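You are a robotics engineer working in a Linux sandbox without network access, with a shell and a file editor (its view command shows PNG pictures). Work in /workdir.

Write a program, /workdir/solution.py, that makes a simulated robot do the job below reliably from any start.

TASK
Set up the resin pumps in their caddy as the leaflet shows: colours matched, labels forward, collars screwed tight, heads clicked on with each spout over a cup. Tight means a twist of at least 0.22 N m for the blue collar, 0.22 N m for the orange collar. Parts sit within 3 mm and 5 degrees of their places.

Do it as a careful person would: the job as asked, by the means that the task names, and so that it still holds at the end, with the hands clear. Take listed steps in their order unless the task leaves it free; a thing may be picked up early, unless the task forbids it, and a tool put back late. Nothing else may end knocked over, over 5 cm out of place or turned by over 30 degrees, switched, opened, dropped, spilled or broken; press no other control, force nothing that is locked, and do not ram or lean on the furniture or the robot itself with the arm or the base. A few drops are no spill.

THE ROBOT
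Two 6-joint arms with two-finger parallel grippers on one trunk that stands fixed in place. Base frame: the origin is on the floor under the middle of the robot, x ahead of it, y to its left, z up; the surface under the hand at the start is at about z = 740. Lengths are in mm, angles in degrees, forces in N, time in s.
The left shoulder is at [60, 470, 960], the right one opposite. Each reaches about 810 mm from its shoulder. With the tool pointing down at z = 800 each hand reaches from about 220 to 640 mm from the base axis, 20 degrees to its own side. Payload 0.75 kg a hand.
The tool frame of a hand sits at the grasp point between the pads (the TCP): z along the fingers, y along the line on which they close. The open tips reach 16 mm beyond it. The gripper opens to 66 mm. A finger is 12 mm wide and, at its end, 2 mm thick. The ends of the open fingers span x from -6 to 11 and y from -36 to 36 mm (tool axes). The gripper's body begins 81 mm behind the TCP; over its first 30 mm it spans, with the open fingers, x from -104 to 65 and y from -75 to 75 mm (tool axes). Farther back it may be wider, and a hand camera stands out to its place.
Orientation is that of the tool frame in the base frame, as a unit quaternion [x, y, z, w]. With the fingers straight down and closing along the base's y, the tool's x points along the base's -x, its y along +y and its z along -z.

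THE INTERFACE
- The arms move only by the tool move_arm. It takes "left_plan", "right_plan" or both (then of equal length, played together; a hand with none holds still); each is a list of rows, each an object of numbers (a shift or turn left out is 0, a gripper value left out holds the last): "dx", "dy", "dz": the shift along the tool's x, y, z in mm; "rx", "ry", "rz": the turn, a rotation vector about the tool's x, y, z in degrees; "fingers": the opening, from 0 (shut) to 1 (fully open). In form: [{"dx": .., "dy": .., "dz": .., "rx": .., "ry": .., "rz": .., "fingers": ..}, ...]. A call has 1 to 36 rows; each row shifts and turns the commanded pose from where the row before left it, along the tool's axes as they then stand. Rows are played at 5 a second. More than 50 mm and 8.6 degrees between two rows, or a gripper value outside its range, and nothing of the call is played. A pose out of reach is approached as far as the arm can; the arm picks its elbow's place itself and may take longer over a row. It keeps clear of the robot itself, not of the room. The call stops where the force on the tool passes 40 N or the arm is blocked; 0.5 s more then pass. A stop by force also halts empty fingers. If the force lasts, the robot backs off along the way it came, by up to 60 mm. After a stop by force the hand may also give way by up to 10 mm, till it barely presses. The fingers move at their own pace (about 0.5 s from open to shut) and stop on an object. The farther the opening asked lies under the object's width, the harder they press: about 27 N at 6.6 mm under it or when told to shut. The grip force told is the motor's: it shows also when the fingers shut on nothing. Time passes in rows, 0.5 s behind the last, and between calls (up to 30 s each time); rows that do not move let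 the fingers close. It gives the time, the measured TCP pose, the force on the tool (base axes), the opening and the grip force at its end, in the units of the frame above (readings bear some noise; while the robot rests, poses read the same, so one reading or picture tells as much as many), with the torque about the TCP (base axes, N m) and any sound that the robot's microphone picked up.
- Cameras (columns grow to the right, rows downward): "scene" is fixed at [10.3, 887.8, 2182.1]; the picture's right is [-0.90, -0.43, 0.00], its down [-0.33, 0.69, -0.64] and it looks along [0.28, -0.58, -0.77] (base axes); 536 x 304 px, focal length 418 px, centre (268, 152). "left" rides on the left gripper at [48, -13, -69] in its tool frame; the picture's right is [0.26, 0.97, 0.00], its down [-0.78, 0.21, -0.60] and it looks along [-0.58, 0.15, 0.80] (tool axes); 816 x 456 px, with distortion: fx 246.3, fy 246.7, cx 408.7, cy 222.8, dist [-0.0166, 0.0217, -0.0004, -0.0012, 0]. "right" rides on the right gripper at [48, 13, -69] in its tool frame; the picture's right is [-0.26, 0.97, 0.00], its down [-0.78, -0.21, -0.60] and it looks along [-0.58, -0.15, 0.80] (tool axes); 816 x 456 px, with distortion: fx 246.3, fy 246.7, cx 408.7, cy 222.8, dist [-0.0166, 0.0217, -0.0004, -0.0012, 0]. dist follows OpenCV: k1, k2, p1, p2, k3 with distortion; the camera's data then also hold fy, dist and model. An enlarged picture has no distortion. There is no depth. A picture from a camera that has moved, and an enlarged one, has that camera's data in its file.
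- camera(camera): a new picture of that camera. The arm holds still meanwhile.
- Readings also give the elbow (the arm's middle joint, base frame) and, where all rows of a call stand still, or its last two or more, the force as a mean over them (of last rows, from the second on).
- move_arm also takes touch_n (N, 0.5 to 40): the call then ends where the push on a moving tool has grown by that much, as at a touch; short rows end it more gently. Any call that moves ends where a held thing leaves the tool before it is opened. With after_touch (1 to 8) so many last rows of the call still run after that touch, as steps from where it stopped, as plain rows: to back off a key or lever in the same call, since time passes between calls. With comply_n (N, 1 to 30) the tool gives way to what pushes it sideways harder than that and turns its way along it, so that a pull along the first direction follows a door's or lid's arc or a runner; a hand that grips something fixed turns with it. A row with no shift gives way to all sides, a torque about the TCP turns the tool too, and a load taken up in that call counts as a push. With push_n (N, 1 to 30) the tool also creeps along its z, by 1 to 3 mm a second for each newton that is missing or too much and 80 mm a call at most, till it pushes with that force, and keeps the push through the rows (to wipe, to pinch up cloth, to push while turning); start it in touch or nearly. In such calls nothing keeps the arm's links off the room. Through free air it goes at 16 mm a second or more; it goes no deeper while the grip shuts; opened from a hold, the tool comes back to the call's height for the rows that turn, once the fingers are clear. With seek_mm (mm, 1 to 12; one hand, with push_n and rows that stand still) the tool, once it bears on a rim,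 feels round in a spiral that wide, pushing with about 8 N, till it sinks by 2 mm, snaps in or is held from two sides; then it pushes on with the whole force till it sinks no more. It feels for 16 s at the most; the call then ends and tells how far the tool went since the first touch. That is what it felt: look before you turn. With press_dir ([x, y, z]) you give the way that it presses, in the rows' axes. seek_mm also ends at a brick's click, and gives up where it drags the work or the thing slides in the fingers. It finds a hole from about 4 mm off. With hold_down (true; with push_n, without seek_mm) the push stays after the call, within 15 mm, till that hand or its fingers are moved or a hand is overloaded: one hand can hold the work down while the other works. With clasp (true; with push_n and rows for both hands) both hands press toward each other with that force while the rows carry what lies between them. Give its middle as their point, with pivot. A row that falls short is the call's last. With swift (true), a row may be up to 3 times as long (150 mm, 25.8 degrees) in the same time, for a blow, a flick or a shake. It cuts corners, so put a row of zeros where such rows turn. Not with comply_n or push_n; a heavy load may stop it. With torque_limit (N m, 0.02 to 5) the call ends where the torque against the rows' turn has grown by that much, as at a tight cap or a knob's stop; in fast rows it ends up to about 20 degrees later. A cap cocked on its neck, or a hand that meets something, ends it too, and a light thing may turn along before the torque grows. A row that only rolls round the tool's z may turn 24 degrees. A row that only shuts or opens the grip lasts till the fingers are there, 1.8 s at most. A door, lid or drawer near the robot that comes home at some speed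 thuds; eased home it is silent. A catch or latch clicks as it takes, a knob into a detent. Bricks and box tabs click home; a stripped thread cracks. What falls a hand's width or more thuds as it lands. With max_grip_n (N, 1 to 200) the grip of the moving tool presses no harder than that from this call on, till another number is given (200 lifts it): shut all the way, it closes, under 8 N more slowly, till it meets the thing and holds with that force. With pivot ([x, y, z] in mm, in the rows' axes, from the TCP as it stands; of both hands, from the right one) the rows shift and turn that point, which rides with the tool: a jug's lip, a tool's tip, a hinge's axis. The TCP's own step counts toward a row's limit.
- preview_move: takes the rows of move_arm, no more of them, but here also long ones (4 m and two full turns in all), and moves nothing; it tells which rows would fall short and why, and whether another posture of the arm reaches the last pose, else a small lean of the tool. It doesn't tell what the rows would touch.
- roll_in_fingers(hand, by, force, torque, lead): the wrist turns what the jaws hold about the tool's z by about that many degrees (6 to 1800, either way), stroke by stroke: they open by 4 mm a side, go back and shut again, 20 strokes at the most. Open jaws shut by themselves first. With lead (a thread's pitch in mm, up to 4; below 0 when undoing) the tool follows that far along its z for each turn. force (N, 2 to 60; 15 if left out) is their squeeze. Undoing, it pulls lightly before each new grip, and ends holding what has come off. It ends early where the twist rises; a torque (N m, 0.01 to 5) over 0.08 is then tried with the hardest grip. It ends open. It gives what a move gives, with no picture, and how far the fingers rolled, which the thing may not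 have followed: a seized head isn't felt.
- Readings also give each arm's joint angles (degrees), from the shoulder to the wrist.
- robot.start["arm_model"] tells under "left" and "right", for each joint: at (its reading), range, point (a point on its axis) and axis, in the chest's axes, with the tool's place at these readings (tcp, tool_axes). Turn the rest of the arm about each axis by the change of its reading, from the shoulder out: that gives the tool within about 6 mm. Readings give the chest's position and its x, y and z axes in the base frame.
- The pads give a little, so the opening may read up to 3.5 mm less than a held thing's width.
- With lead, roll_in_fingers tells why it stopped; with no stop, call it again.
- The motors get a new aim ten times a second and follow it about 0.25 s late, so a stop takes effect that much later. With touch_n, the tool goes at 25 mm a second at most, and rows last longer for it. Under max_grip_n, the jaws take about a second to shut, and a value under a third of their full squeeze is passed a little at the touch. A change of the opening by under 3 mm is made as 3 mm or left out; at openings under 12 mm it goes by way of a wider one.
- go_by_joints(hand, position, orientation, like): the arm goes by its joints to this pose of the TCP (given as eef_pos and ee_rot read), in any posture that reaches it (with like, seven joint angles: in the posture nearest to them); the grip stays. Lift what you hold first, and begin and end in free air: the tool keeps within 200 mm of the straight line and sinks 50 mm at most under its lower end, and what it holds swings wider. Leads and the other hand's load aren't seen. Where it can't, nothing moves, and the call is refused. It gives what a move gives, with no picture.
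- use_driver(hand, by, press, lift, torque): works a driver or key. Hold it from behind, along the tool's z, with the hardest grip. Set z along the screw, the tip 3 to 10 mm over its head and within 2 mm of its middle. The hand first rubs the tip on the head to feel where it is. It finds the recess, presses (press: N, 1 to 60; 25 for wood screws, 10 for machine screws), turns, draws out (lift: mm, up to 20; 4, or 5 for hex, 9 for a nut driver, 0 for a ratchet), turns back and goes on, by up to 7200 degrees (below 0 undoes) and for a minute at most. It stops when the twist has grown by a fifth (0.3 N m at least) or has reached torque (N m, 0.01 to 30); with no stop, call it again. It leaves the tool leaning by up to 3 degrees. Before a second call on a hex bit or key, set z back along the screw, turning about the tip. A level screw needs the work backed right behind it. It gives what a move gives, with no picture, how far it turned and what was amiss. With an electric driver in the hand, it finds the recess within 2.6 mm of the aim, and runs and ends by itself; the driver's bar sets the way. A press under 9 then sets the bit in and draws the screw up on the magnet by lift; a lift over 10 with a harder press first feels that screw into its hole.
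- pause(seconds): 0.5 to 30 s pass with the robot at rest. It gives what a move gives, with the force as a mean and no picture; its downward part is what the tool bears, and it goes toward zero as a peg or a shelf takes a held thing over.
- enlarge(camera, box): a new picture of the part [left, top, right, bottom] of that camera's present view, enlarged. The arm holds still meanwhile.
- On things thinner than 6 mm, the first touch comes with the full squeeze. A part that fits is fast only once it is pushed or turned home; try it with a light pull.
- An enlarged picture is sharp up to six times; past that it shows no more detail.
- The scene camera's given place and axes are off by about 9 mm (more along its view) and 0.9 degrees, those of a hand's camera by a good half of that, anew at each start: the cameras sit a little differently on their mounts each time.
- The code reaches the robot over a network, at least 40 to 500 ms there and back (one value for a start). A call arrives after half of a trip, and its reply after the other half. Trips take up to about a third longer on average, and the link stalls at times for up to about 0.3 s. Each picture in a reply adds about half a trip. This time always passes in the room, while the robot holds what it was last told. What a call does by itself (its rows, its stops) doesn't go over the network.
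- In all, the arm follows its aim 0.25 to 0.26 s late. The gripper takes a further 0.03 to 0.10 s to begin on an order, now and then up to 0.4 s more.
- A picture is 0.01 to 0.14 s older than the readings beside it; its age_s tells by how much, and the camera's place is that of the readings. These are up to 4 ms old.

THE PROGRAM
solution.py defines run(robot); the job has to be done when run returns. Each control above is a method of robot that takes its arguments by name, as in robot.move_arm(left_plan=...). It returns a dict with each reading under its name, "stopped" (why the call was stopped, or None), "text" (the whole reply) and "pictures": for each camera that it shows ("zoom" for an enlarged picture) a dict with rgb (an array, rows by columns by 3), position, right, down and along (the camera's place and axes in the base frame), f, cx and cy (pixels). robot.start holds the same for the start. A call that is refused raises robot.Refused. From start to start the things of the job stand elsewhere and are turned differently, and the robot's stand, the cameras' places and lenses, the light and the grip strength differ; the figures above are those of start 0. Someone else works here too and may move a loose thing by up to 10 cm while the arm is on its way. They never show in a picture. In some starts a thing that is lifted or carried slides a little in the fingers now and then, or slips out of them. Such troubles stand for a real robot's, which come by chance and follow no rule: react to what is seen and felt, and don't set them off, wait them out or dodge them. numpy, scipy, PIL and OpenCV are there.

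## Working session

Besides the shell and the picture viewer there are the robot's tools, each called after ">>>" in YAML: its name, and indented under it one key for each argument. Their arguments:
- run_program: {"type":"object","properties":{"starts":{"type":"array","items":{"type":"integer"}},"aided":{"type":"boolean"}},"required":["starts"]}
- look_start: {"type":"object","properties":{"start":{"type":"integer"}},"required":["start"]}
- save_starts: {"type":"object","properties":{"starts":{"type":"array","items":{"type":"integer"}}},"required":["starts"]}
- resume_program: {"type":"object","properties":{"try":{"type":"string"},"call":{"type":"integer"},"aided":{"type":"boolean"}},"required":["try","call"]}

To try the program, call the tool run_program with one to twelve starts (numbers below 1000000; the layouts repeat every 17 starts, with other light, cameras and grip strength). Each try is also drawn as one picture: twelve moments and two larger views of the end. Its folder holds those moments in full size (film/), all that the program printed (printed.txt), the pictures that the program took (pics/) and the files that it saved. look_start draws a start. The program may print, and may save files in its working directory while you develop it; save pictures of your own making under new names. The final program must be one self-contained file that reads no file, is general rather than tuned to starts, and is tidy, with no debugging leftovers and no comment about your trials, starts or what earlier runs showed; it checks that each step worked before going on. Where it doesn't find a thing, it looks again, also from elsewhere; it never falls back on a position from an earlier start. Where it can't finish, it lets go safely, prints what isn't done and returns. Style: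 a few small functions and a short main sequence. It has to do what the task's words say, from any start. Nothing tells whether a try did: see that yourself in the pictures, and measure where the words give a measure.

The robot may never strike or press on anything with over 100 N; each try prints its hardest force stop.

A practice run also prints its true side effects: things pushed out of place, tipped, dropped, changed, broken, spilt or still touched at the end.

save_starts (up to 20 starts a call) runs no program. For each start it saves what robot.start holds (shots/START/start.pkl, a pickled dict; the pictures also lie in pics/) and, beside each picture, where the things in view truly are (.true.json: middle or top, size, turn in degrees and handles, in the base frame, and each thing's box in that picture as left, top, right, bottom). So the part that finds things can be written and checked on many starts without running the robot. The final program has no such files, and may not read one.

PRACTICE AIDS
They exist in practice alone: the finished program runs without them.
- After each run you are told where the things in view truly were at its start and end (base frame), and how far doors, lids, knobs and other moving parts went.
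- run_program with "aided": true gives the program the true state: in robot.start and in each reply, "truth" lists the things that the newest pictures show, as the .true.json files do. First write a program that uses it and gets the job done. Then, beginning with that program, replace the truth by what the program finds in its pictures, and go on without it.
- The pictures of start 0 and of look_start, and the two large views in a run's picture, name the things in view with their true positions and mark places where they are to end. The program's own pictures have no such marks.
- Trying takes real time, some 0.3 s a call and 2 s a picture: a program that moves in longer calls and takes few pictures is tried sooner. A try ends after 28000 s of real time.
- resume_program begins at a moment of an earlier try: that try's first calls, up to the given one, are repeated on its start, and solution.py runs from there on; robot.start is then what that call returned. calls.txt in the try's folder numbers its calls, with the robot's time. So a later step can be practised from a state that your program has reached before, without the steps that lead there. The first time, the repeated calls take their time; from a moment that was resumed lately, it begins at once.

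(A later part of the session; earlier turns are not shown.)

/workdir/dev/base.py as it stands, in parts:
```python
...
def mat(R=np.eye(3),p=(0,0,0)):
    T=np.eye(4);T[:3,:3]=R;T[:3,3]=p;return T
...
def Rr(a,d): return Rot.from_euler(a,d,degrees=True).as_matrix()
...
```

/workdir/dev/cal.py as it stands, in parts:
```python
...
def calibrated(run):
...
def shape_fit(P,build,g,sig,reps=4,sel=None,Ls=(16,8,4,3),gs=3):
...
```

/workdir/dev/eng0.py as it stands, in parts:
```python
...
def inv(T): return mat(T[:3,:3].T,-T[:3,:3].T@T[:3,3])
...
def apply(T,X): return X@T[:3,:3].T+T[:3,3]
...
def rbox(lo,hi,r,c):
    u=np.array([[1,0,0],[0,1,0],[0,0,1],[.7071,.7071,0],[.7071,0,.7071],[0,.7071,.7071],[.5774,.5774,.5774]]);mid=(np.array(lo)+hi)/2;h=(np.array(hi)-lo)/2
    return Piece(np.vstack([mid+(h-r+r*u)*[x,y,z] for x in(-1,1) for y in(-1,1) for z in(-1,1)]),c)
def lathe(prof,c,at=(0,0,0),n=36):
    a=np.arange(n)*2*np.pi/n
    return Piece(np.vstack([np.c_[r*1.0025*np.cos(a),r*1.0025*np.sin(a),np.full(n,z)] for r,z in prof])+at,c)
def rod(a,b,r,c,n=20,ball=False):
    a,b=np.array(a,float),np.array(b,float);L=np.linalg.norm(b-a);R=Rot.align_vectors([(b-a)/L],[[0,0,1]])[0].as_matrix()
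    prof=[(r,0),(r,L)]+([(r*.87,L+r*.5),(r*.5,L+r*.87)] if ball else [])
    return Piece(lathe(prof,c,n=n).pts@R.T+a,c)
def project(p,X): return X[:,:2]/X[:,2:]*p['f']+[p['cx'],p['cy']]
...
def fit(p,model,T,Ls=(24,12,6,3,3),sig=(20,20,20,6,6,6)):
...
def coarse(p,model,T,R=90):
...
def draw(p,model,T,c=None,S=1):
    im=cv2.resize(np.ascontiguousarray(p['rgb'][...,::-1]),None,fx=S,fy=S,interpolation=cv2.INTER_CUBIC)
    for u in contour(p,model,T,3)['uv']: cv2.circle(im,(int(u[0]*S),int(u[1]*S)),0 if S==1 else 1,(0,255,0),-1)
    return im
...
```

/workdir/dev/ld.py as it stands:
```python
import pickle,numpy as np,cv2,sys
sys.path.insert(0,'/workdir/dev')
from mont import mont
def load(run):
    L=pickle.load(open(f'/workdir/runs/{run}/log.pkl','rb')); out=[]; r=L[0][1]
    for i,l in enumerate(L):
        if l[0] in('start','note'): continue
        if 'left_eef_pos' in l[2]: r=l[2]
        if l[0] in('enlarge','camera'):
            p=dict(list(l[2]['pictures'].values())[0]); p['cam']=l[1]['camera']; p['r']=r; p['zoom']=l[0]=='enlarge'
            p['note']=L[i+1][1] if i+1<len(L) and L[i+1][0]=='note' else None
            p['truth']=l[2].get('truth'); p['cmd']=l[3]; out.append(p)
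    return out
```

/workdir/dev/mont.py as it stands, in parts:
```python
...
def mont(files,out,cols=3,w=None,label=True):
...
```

View /workdir/v/a.png

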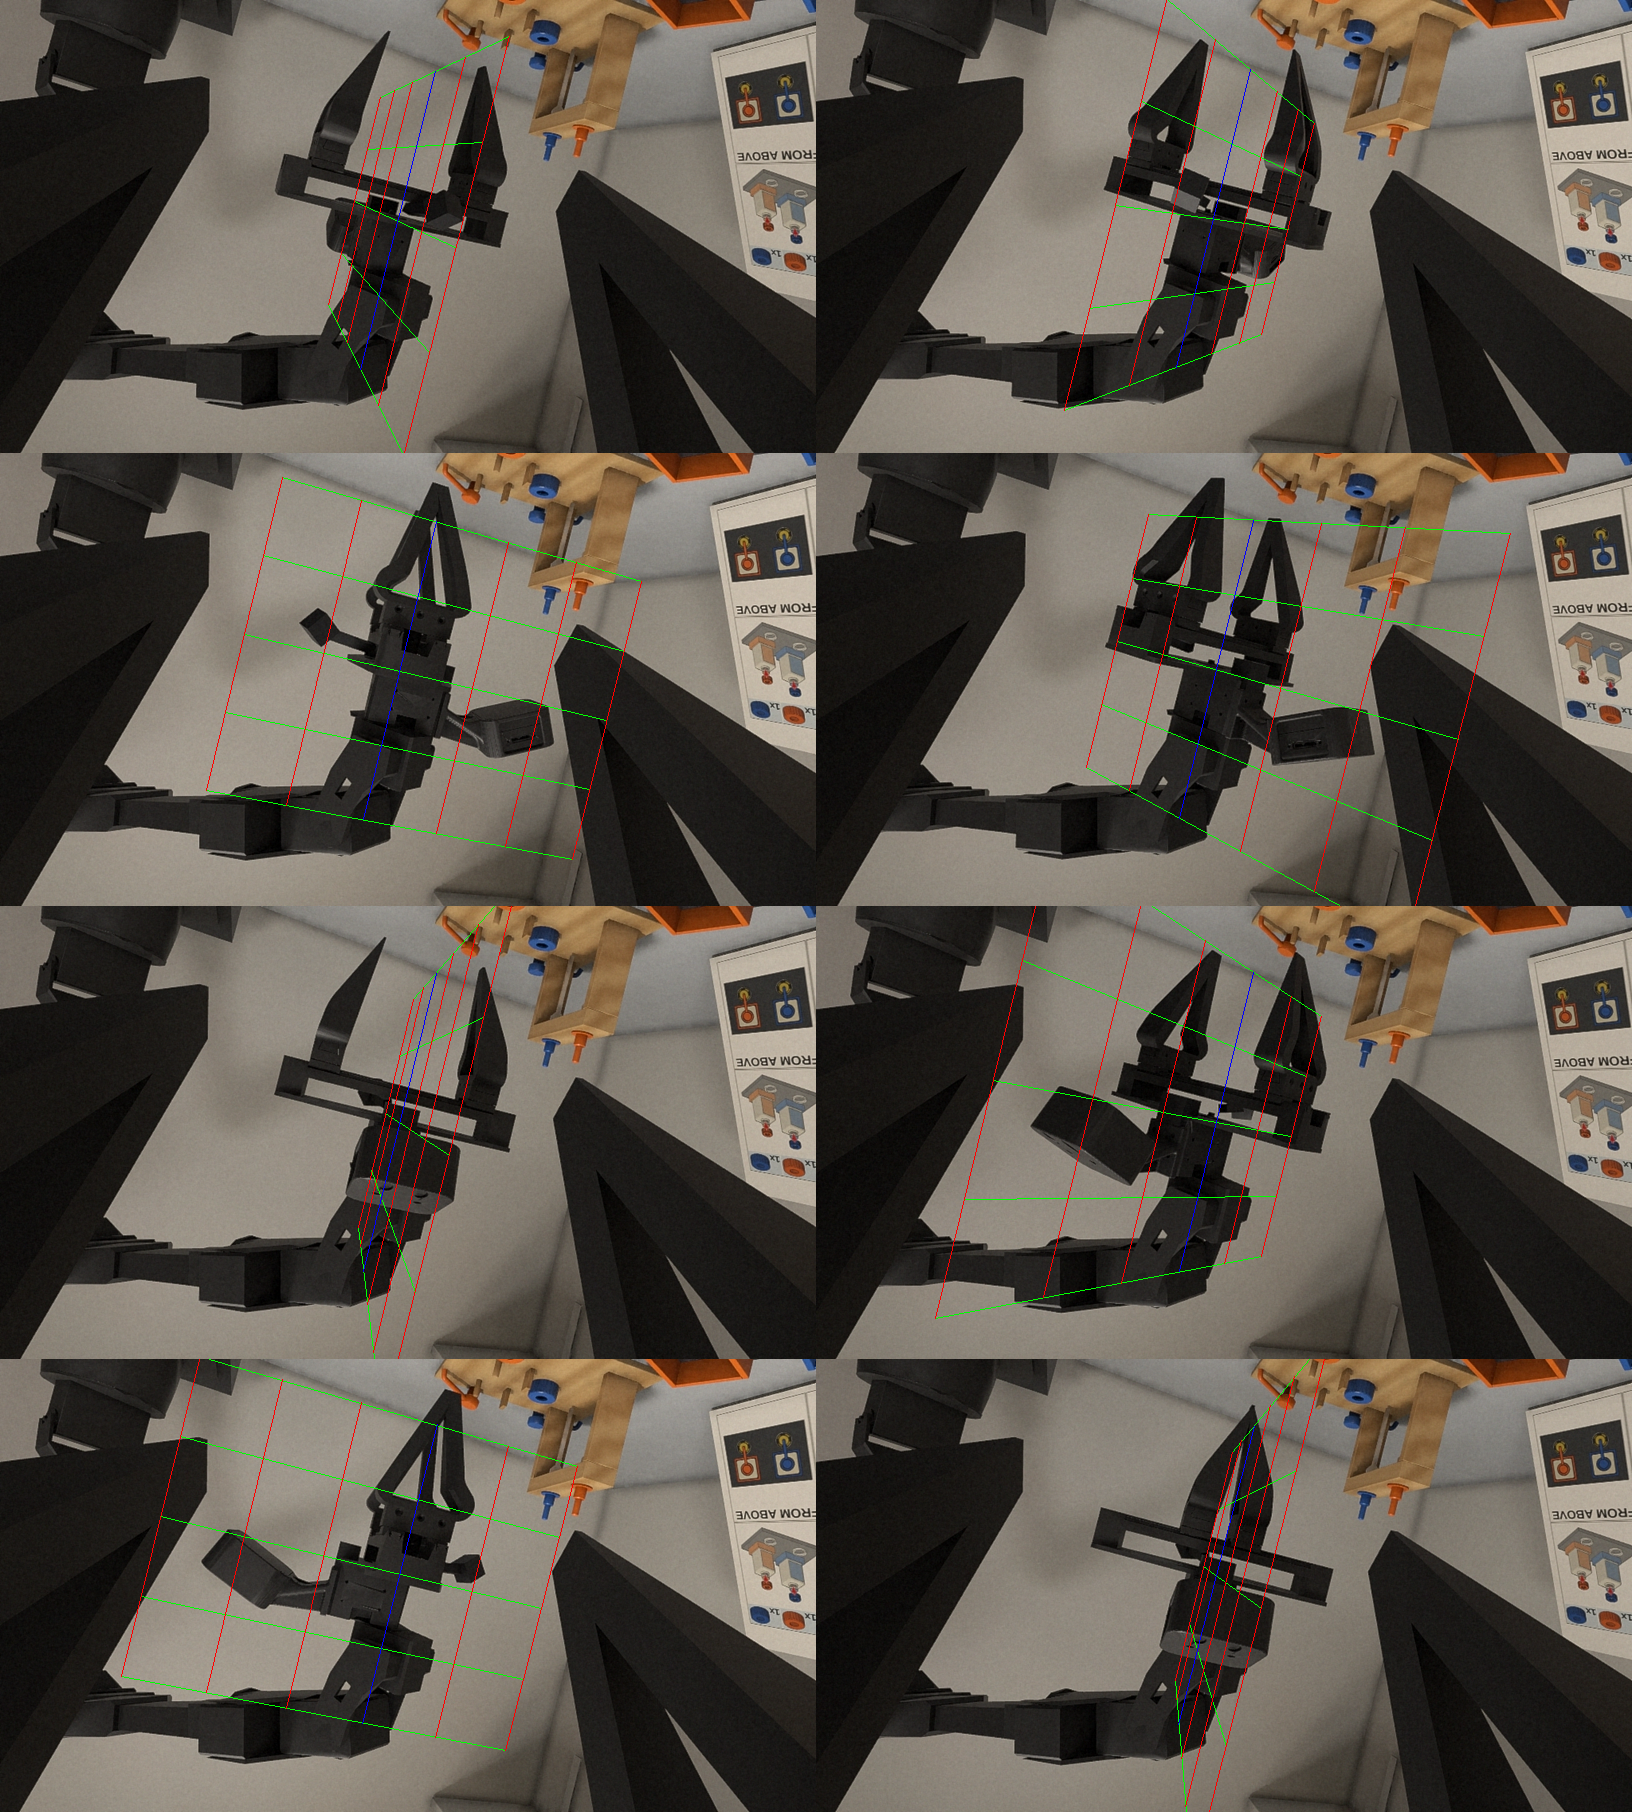

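View /workdir/v/b.png

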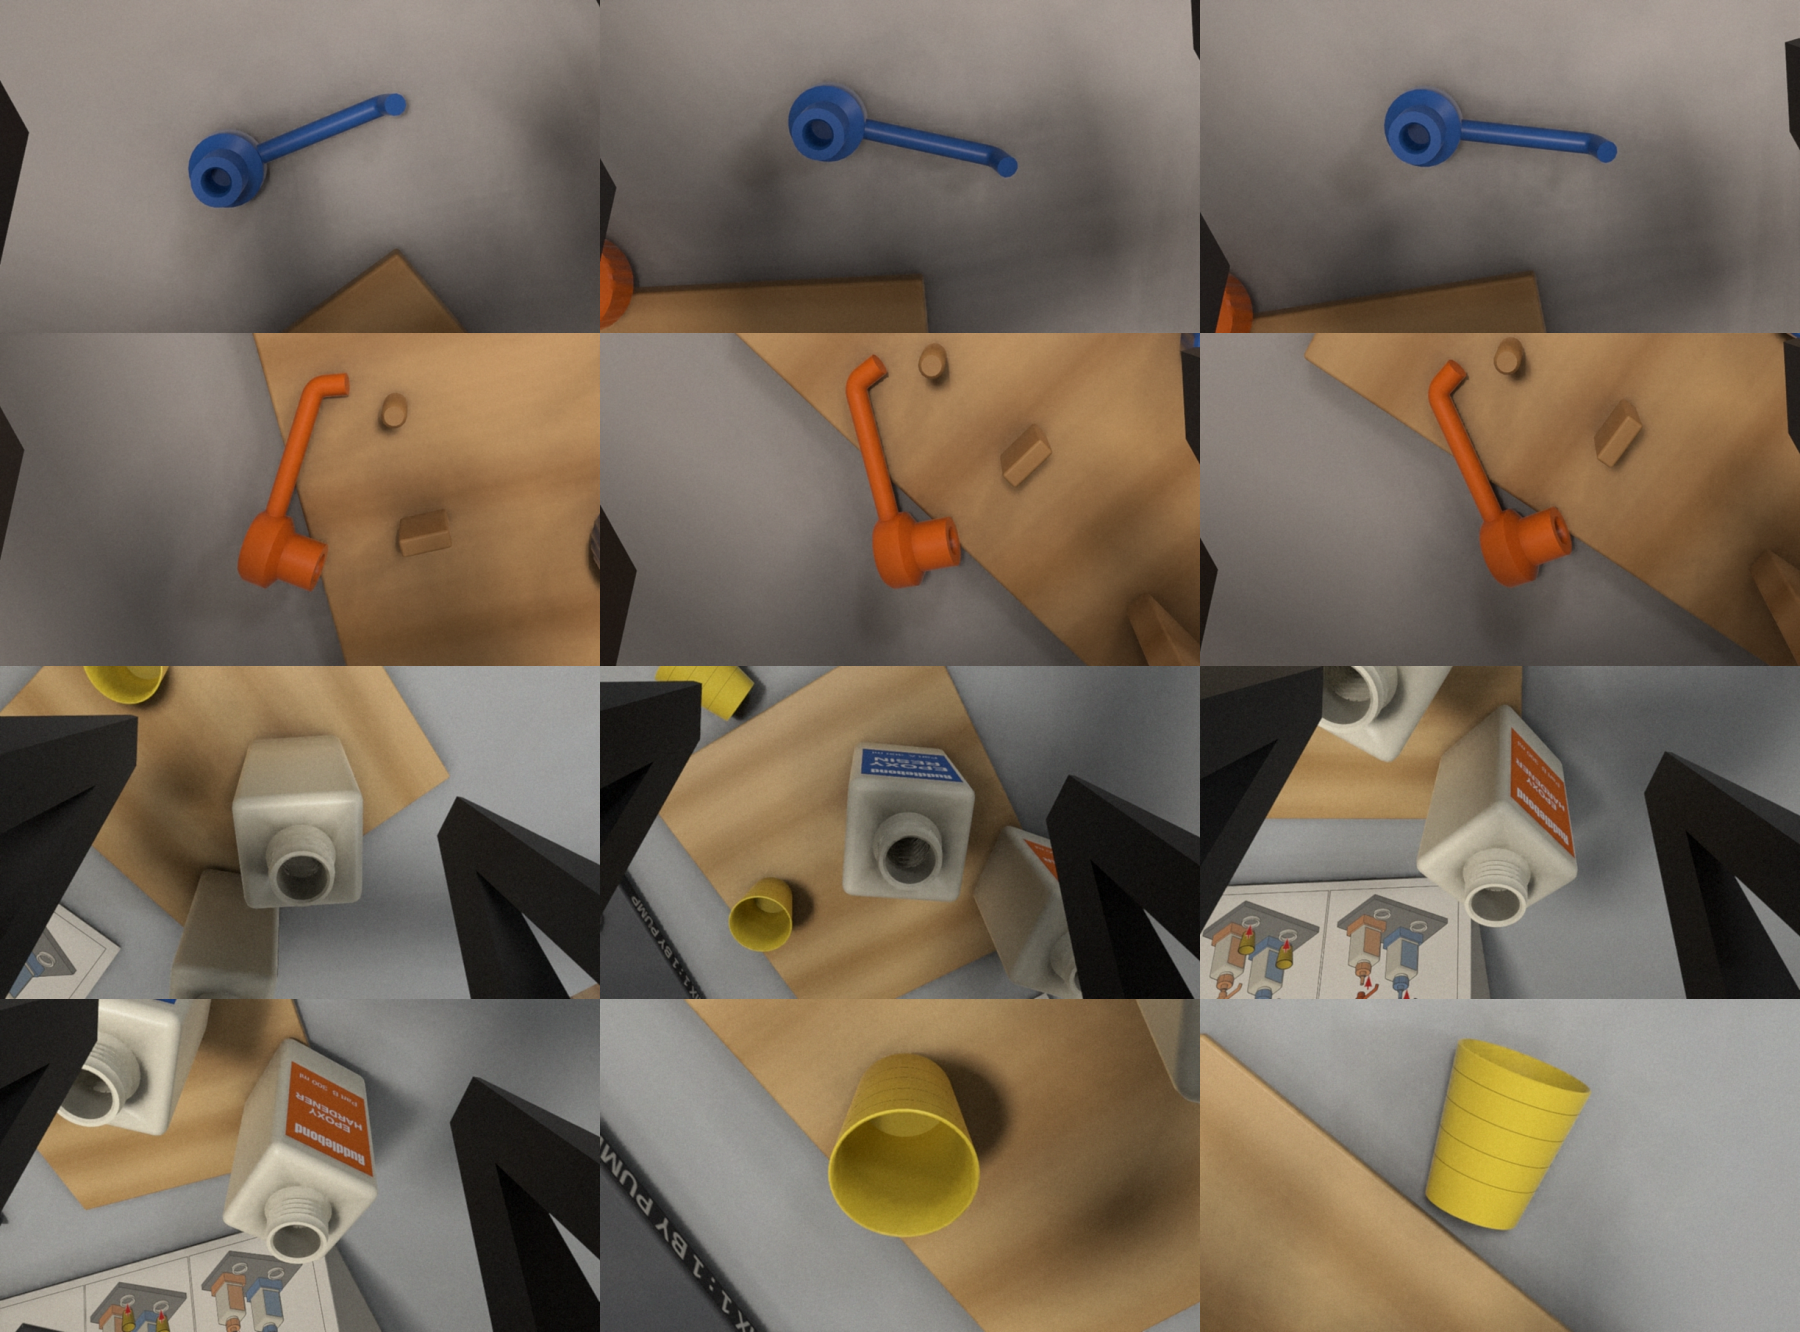

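```bash
cd /workdir/dev; cat > t7.py <<'E'
from cal import *
import json
R={r:calibrated(r) for r in('005_start14','005_start1','005_start16')}
def truth(run,name):
    s=run.split('start')[1]
    import glob
    for f in glob.glob(f'/workdir/shots/{s}/pics/*.true.json'):
        for t in json.load(open(f)):
            if t['name']==name: yield t
def head(g,p):
    rs,z1,z2,z3,rt,zs,xs,ze,xt,zt,r,rh=g;c=p['col']
    return [lathe([(rs,0),(rs,z1)],c),lathe([(rs,z1),(13,z2),(13,z3),(rt,25)],c),rod([8,0,zs],[xs,0,ze],r,c,ball=True),rod([xs,0,ze],[xt,0,zt],r,c),lathe([(rh,0),(rh,-.02)],'hole')]
g=[8.3,12,15.5,23,11.5,20,58,16,62,7,3.5,4.6]
Q=[]
def best(p,m,cands):
    out=[]
    for T in cands:
        T=inv(p['C'])@T
        try:
            T=coarse(p,m,T,60);T,c=fit(p,m,T,Ls=(24,16,12,6,3),sig=(8,8,8,10,10,10))
        except Exception as e: continue
        if c: out.append(((c['w0']/(1+(c['r']/3)**2)).mean(),T))
    return max(out,key=lambda a:a[0])
for run,P in R.items():
    for p in P:
        if p['note'] and 'head' in p['note']:
            t=next(truth(run,p['note']));p['col']=p['note'].split()[0]
            c=[mat(Rr('z',t['yaw']+y)@Rr('x',a)@Rr('y',b),t['centre'])@mat(p=[-26,0,-12.5]) for y in(-90,90) for a,b in ([(0,t['tilt'])] if t['tilt']<30 else [(180,0)] if t['tilt']>150 else [(t['tilt'],0),(-t['tilt'],0)])]
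            s,p['T']=best(p,head(g,p),c);print(run,t['name'],t['tilt'],round(s,2))
            if s>.5: Q.append(p)
g=shape_fit(Q,head,g,[5,5,5,5,5,5],6,Ls=(8,4,3))
mont([draw(p,head(g,p),p['T'])[50:400,150:700] for p in Q[::2]],'/workdir/v/a.png',3,550)
for p in Q: T=p['C']@p['T'];print(p['run'],p['note'],T[:3,3],Rot.from_matrix(T[:3,:3]).as_euler('ZYX',degrees=True))
E
python3 t7.py
```

```text
Traceback (most recent call last):
  File "/workdir/dev/t7.py", line 27, in <module>
    t=next(truth(run,p['note']));p['col']=p['note'].split()[0]
  File "/workdir/dev/t7.py", line 9, in truth
    if t['name']==name: yield t
       ~^^^^^^^^
TypeError: string indices must be integers, not 'str'
```

```bash
cd /workdir/dev; sed -i "s/for t in json.load(open(f)):/for t in json.load(open(f))['things']:/" t7.py; python3 t7.py
```

```text
005_start14 blue pump head 0 0.96
005_start14 blue pump head 0 0.36
005_start14 orange pump head 9 0.98
005_start14 orange pump head 9 0.99
005_start14 orange pump head 9 0.99
005_start1 blue pump head 15 0.98
005_start1 blue pump head 15 0.98
005_start1 blue pump head 15 0.98
005_start1 orange pump head 180 0.88
005_start1 orange pump head 180 0.93
005_start1 orange pump head 180 0.96
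005_start16 blue pump head 180 0.89
005_start16 blue pump head 180 0.89
005_start16 blue pump head 180 0.89
005_start16 orange pump head 100 0.9
005_start16 orange pump head 100 0.92
005_start16 orange pump head 100 0.92
[ 8.45 12.02 15.57 21.64 11.58 20.16 58.07 17.7  62.51  7.67  3.48  5.  ] 0.73
[ 8.48 12.43 15.54 20.97 11.76 20.21 57.92 17.78 62.61  7.8   3.47  5.04] 0.76
[ 8.45 12.46 15.47 21.2  11.84 20.19 58.02 17.99 62.46  7.84  3.47  5.09] 0.77
[ 8.45 12.5  15.44 21.36 11.87 20.18 58.12 18.04 62.4   7.85  3.48  5.1 ] 0.79
[ 8.44 12.5  15.42 21.43 11.87 20.17 58.17 18.03 62.38  7.84  3.48  5.1 ] 0.8
[ 8.45 12.51 15.4  21.53 11.85 20.16 58.19 18.03 62.38  7.84  3.48  5.1 ] 0.8
  sd [0.14 1.18 0.46 0.8  0.3  0.32 0.4  0.92 0.33 0.92 0.04 0.1 ]
005_start14 blue pump head [ 599.95 -454.55  738.7 ] [35.18 -1.53  2.8 ]
005_start14 orange pump head [ 491.68 -456.78  751.19] [157.72   8.01  -3.71]
005_start14 orange pump head [ 491.28 -456.44  750.33] [158.07   7.34  -2.62]
005_start14 orange pump head [ 491.27 -454.78  750.17] [158.08   7.86  -3.88]
005_start1 blue pump head [ 350.08 -391.46  745.2 ] [-166.02   14.06    7.74]
005_start1 blue pump head [ 350.82 -391.43  745.08] [-166.13   14.39    8.14]
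005_start1 blue pump head [ 351.08 -389.21  745.08] [-165.55   13.08    6.26]
005_start1 orange pump head [ 369.07 -517.29  758.29] [ -16.59   -1.17 -179.98]
005_start1 orange pump head [ 367.75 -516.31  761.27] [-16.92  -0.23 179.8 ]
005_start1 orange pump head [ 368.99 -514.85  760.05] [-17.13  -0.86 179.74]
005_start16 blue pump head [ 384.32 -276.01  764.41] [ 72.68   0.8  179.84]
005_start16 blue pump head [ 384.33 -276.22  763.46] [ 72.82   0.46 179.64]
005_start16 blue pump head [ 384.4  -275.62  763.62] [ 72.79   0.39 179.75]
005_start16 orange pump head [ 540.95 -449.81  755.64] [ 148.57    2.82 -101.35]
005_start16 orange pump head [ 540.9  -449.7   755.88] [ 148.28    0.9  -101.2 ]
005_start16 orange pump head [ 541.21 -449.6   755.91] [ 148.26    0.92 -101.35]
```

```bash
cd /workdir/dev; sed -n '1,9p;15,23p' t7.py > t8.py; cat >> t8.py <<'E'
def collar(g,p):
    rt,z1,rh,rb=g;c=p['col']
    return [lathe([(rb,0),(18,z1),(rt,17.5)],c),lathe([(rh,17.5),(rh,17.52)],'hole')]
def cup(g,p):
    return [lathe([(g[0],0),(19,g[1])],'yellow')]
def bottle(g,p):
    hb,bev,rn,ri,lw,l0,l1,zs,rs=g
    return [rbox([-28,-28,0],[28,28,hb],bev,'cream'),lathe([(rn,hb),(rn,128)],'cream'),lathe([(ri,128),(ri,128.02)],'hole'),box([-lw,-28.1,l0],[lw,-28,l1],p['col'])]
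def pump(g,p):
    zf,rb,zb,rs,zt=g;c=p['col']
    return [lathe([(13,0),(13,zf)],c),lathe([(rb,zf),(rb,zb)],c),lathe([(rs,zb),(rs,zt-.5),(rs-.5,zt)],c)]
ims=[]
for key,build,g,dz,sig in(('collar',collar,[17.5,16,7.5,18],-9,[4,4,4,.5,.5,.5]),('cup',cup,[14,42],-21,[4,4,4,1,1,1]),('bottle',bottle,[108,4,13.5,10.5,22,25,90,0,0],-64,[4,4,4,.5,.5,.5]),('pump',pump,[2,6.5,14,4,36],42,[2,2,2,.5,.5,.5])):
    Q=[]
    for run,P in R.items():
        for p in P:
            if p['note'] and p['note'].endswith(key):
                p['col']={'square resin bottle':'blue','square hardener bottle':'orange'}.get(p['note'],p['note'].split()[0])
                ts=[t for t in truth(run,p['note']) if t['tilt']<3]
                ts=[t for t in ts if np.linalg.norm(project(p,apply(inv(p['C']),np.array([t['centre']])))[0]-[408,228])<150 or key=='pump']
                if not ts: continue
                t=ts[0];T=inv(p['C'])@mat(Rr('z',t['yaw']),np.array(t['centre'])+[0,0,dz]);m=build(g,p)
                try:
                    T=coarse(p,m,T,30);p['T'],c=fit(p,m,T,Ls=(16,12,6,3),sig=(4,4,4,1,1,1));s=(c['w0']/(1+(c['r']/3)**2)).mean()
                except Exception as e: continue
                if s>.5: Q.append(p)
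    print(key,len(Q));g=shape_fit(Q,build,g,sig,5,Ls=(12,6,3))
    ims+=[draw(p,build(g,p),p['T'])[:,150:700] for p in Q[::max(1,len(Q)//3)][:3]]
mont(ims,'/workdir/v/a.png',4,480)
E
python3 t8.py
```

```text
collar 15
[17.83 16.74  7.58 17.61] 0.6
[17.84 16.61  7.58 17.46] 0.61
[17.82 16.47  7.59 17.7 ] 0.62
[17.8  16.43  7.6  17.81] 0.68
[17.77 16.36  7.61 17.85] 0.7
  sd [0.08 0.57 0.04 0.08]
cup 12
[13.74 42.51] 0.7
[13.71 42.56] 0.72
[13.78 42.41] 0.81
[13.79 42.39] 0.81
[13.79 42.39] 0.81
  sd [0.17 0.62]
bottle 15
[108.89   4.7   12.66  10.4   23.17  27.42  89.98   0.     0.  ] 0.67
[108.91   4.67  11.45  10.39  23.19  27.89  89.99   0.     0.  ] 0.72
[108.65   4.44  10.61  10.39  23.11  28.36  89.99   0.     0.  ] 0.76
[108.61   4.4   13.5   10.39  23.14  28.65  89.83   0.     0.  ] 0.79
[108.55   4.39  13.75  10.39  23.15  28.83  90.     0.     0.  ] 0.78
  sd [0.29 0.32 0.23 0.08 0.38 1.04 3.   3.   3.  ]
pump 18
[ 1.57  6.92 14.72  4.01 35.7 ] 0.71
[ 1.55  7.02 14.77  3.97 35.72] 0.8
[ 1.58  6.95 14.9   3.94 35.75] 0.84
[ 1.58  6.94 14.91  3.94 35.76] 0.84
[ 1.58  6.94 14.91  3.94 35.76] 0.84
  sd [0.39 0.25 0.61 0.12 0.4 ]
```

View /workdir/v/a.png

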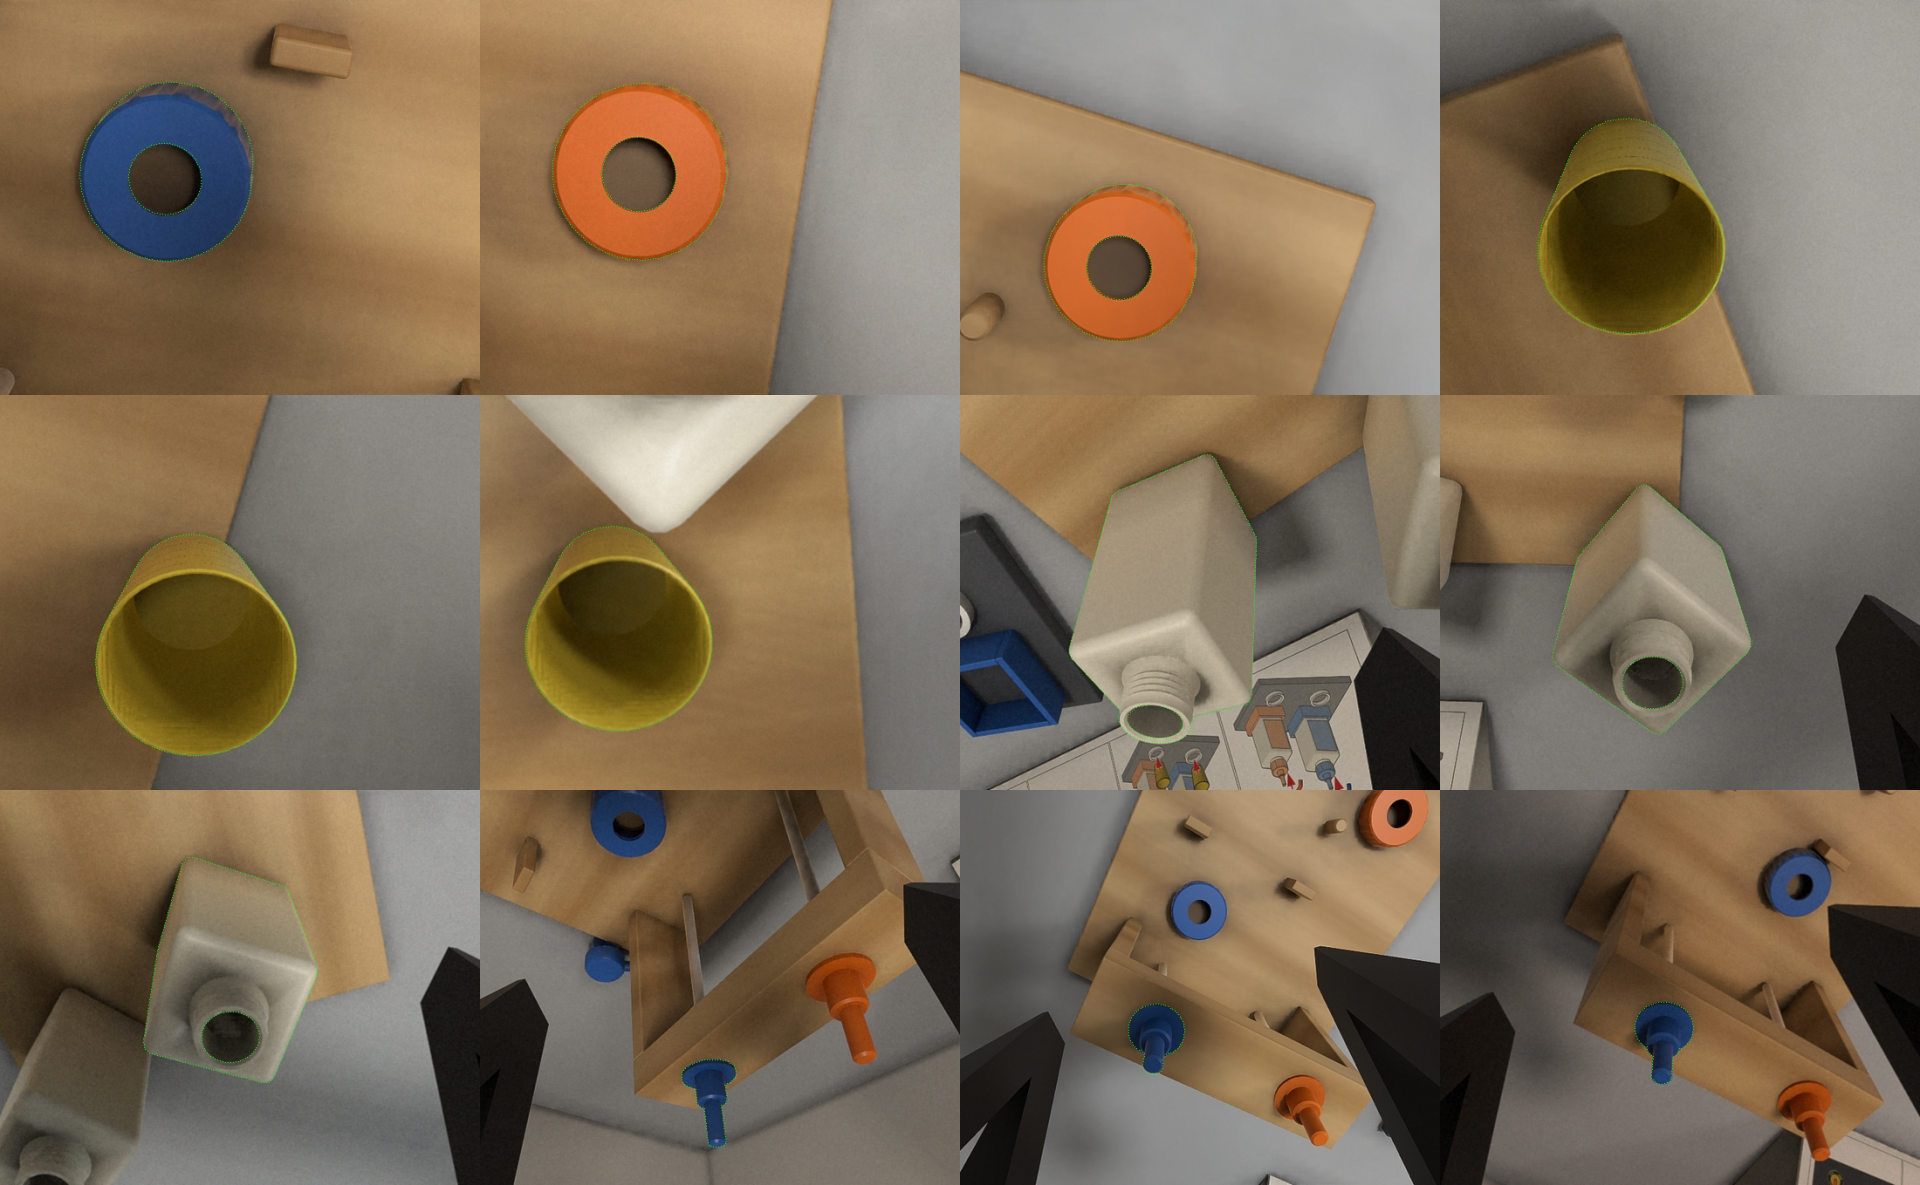

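```bash
cd /workdir/dev; cat > t9.py <<'E'
from cal import *
P=calibrated('005_start14')
def rect(p,T,x0,x1,y0,y1,s=2.5,step=20):
    X,Y=np.meshgrid(np.arange(x0,x1,1/s),np.arange(y1,y0,-1/s));C=apply(inv(p['C'])@T,np.c_[X.ravel(),Y.ravel(),0*X.ravel()]);uv=(project(p,C)-.5).astype(np.float32).reshape(*X.shape,2)
    im=cv2.remap(np.ascontiguousarray(p['rgb'][...,::-1]),uv[...,0],uv[...,1],cv2.INTER_LINEAR)
    for x in range(int(np.ceil(x0/step))*step,x1,step):
        for y in range(int(np.ceil(y0/step))*step,y1,step): cv2.circle(im,(int((x-x0)*s),int((y1-y)*s)),2 if x and y else 3,(0,255,0) if x and y else (0,0,255),-1)
    return im
B=lambda z:mat(Rr('z',-81),[525,-359,740+z])
V=lambda y:B(0)@mat(Rr('x',90),[0,y,0])
ims=[rect(P[39],B(132),-110,110,-10,130),rect(P[39],B(8),-110,110,-10,130),rect(P[38],B(8),-110,110,-10,130),rect(P[38],V(53),-110,110,0,140),rect(P[39],V(53),-110,110,0,140),rect(P[38],V(75),-110,110,0,140)]
ims+=[rect(P[i],B(8),-110,110,-120,20) for i in(50,53,54,51,52,44)]
mont(ims,'/workdir/v/a.png',3,550)
b=lambda p:np.ascontiguousarray(p['rgb'][...,::-1])
mont([b(P[i]) for i in (1,3,4,5,6,7,8,9,10,11,12,13)],'/workdir/v/b.png',4,480)
E
python3 t9.py; grep -h -o '"name": "leaflet"[^}]*' ../shots/*/pics/*.true.json | sort -u | cut -c1-150 | head -40; python3 - <<'E'
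import json,glob
for s in range(17):
    for f in glob.glob(f'/workdir/shots/{s}/pics/*.true.json'):
        t=[t for t in json.load(open(f))['things'] if t['name']=='leaflet']
        if t: print(s,t[0]['centre'],t[0]['size'],t[0]['yaw'],t[0]['tilt']);break
E
```

```text
"name": "leaflet", "centre": [762.0, -18.0, 873.0], "size": [420.0, 193.0, 265.0], "yaw": -89.0, "tilt": 0, "foot_top_z": [740.0, 1005.0], "box": [186
"name": "leaflet", "centre": [762.0, -18.0, 873.0], "size": [420.0, 193.0, 265.0], "yaw": -89.0, "tilt": 0, "foot_top_z": [740.0, 1005.0], "box": [454
"name": "leaflet", "centre": [762.0, -18.0, 873.0], "size": [420.0, 193.0, 265.0], "yaw": -89.0, "tilt": 0, "foot_top_z": [740.0, 1005.0], "box": [97,
11 [762.0, -18.0, 873.0] [420.0, 193.0, 265.0] -89.0 0
```

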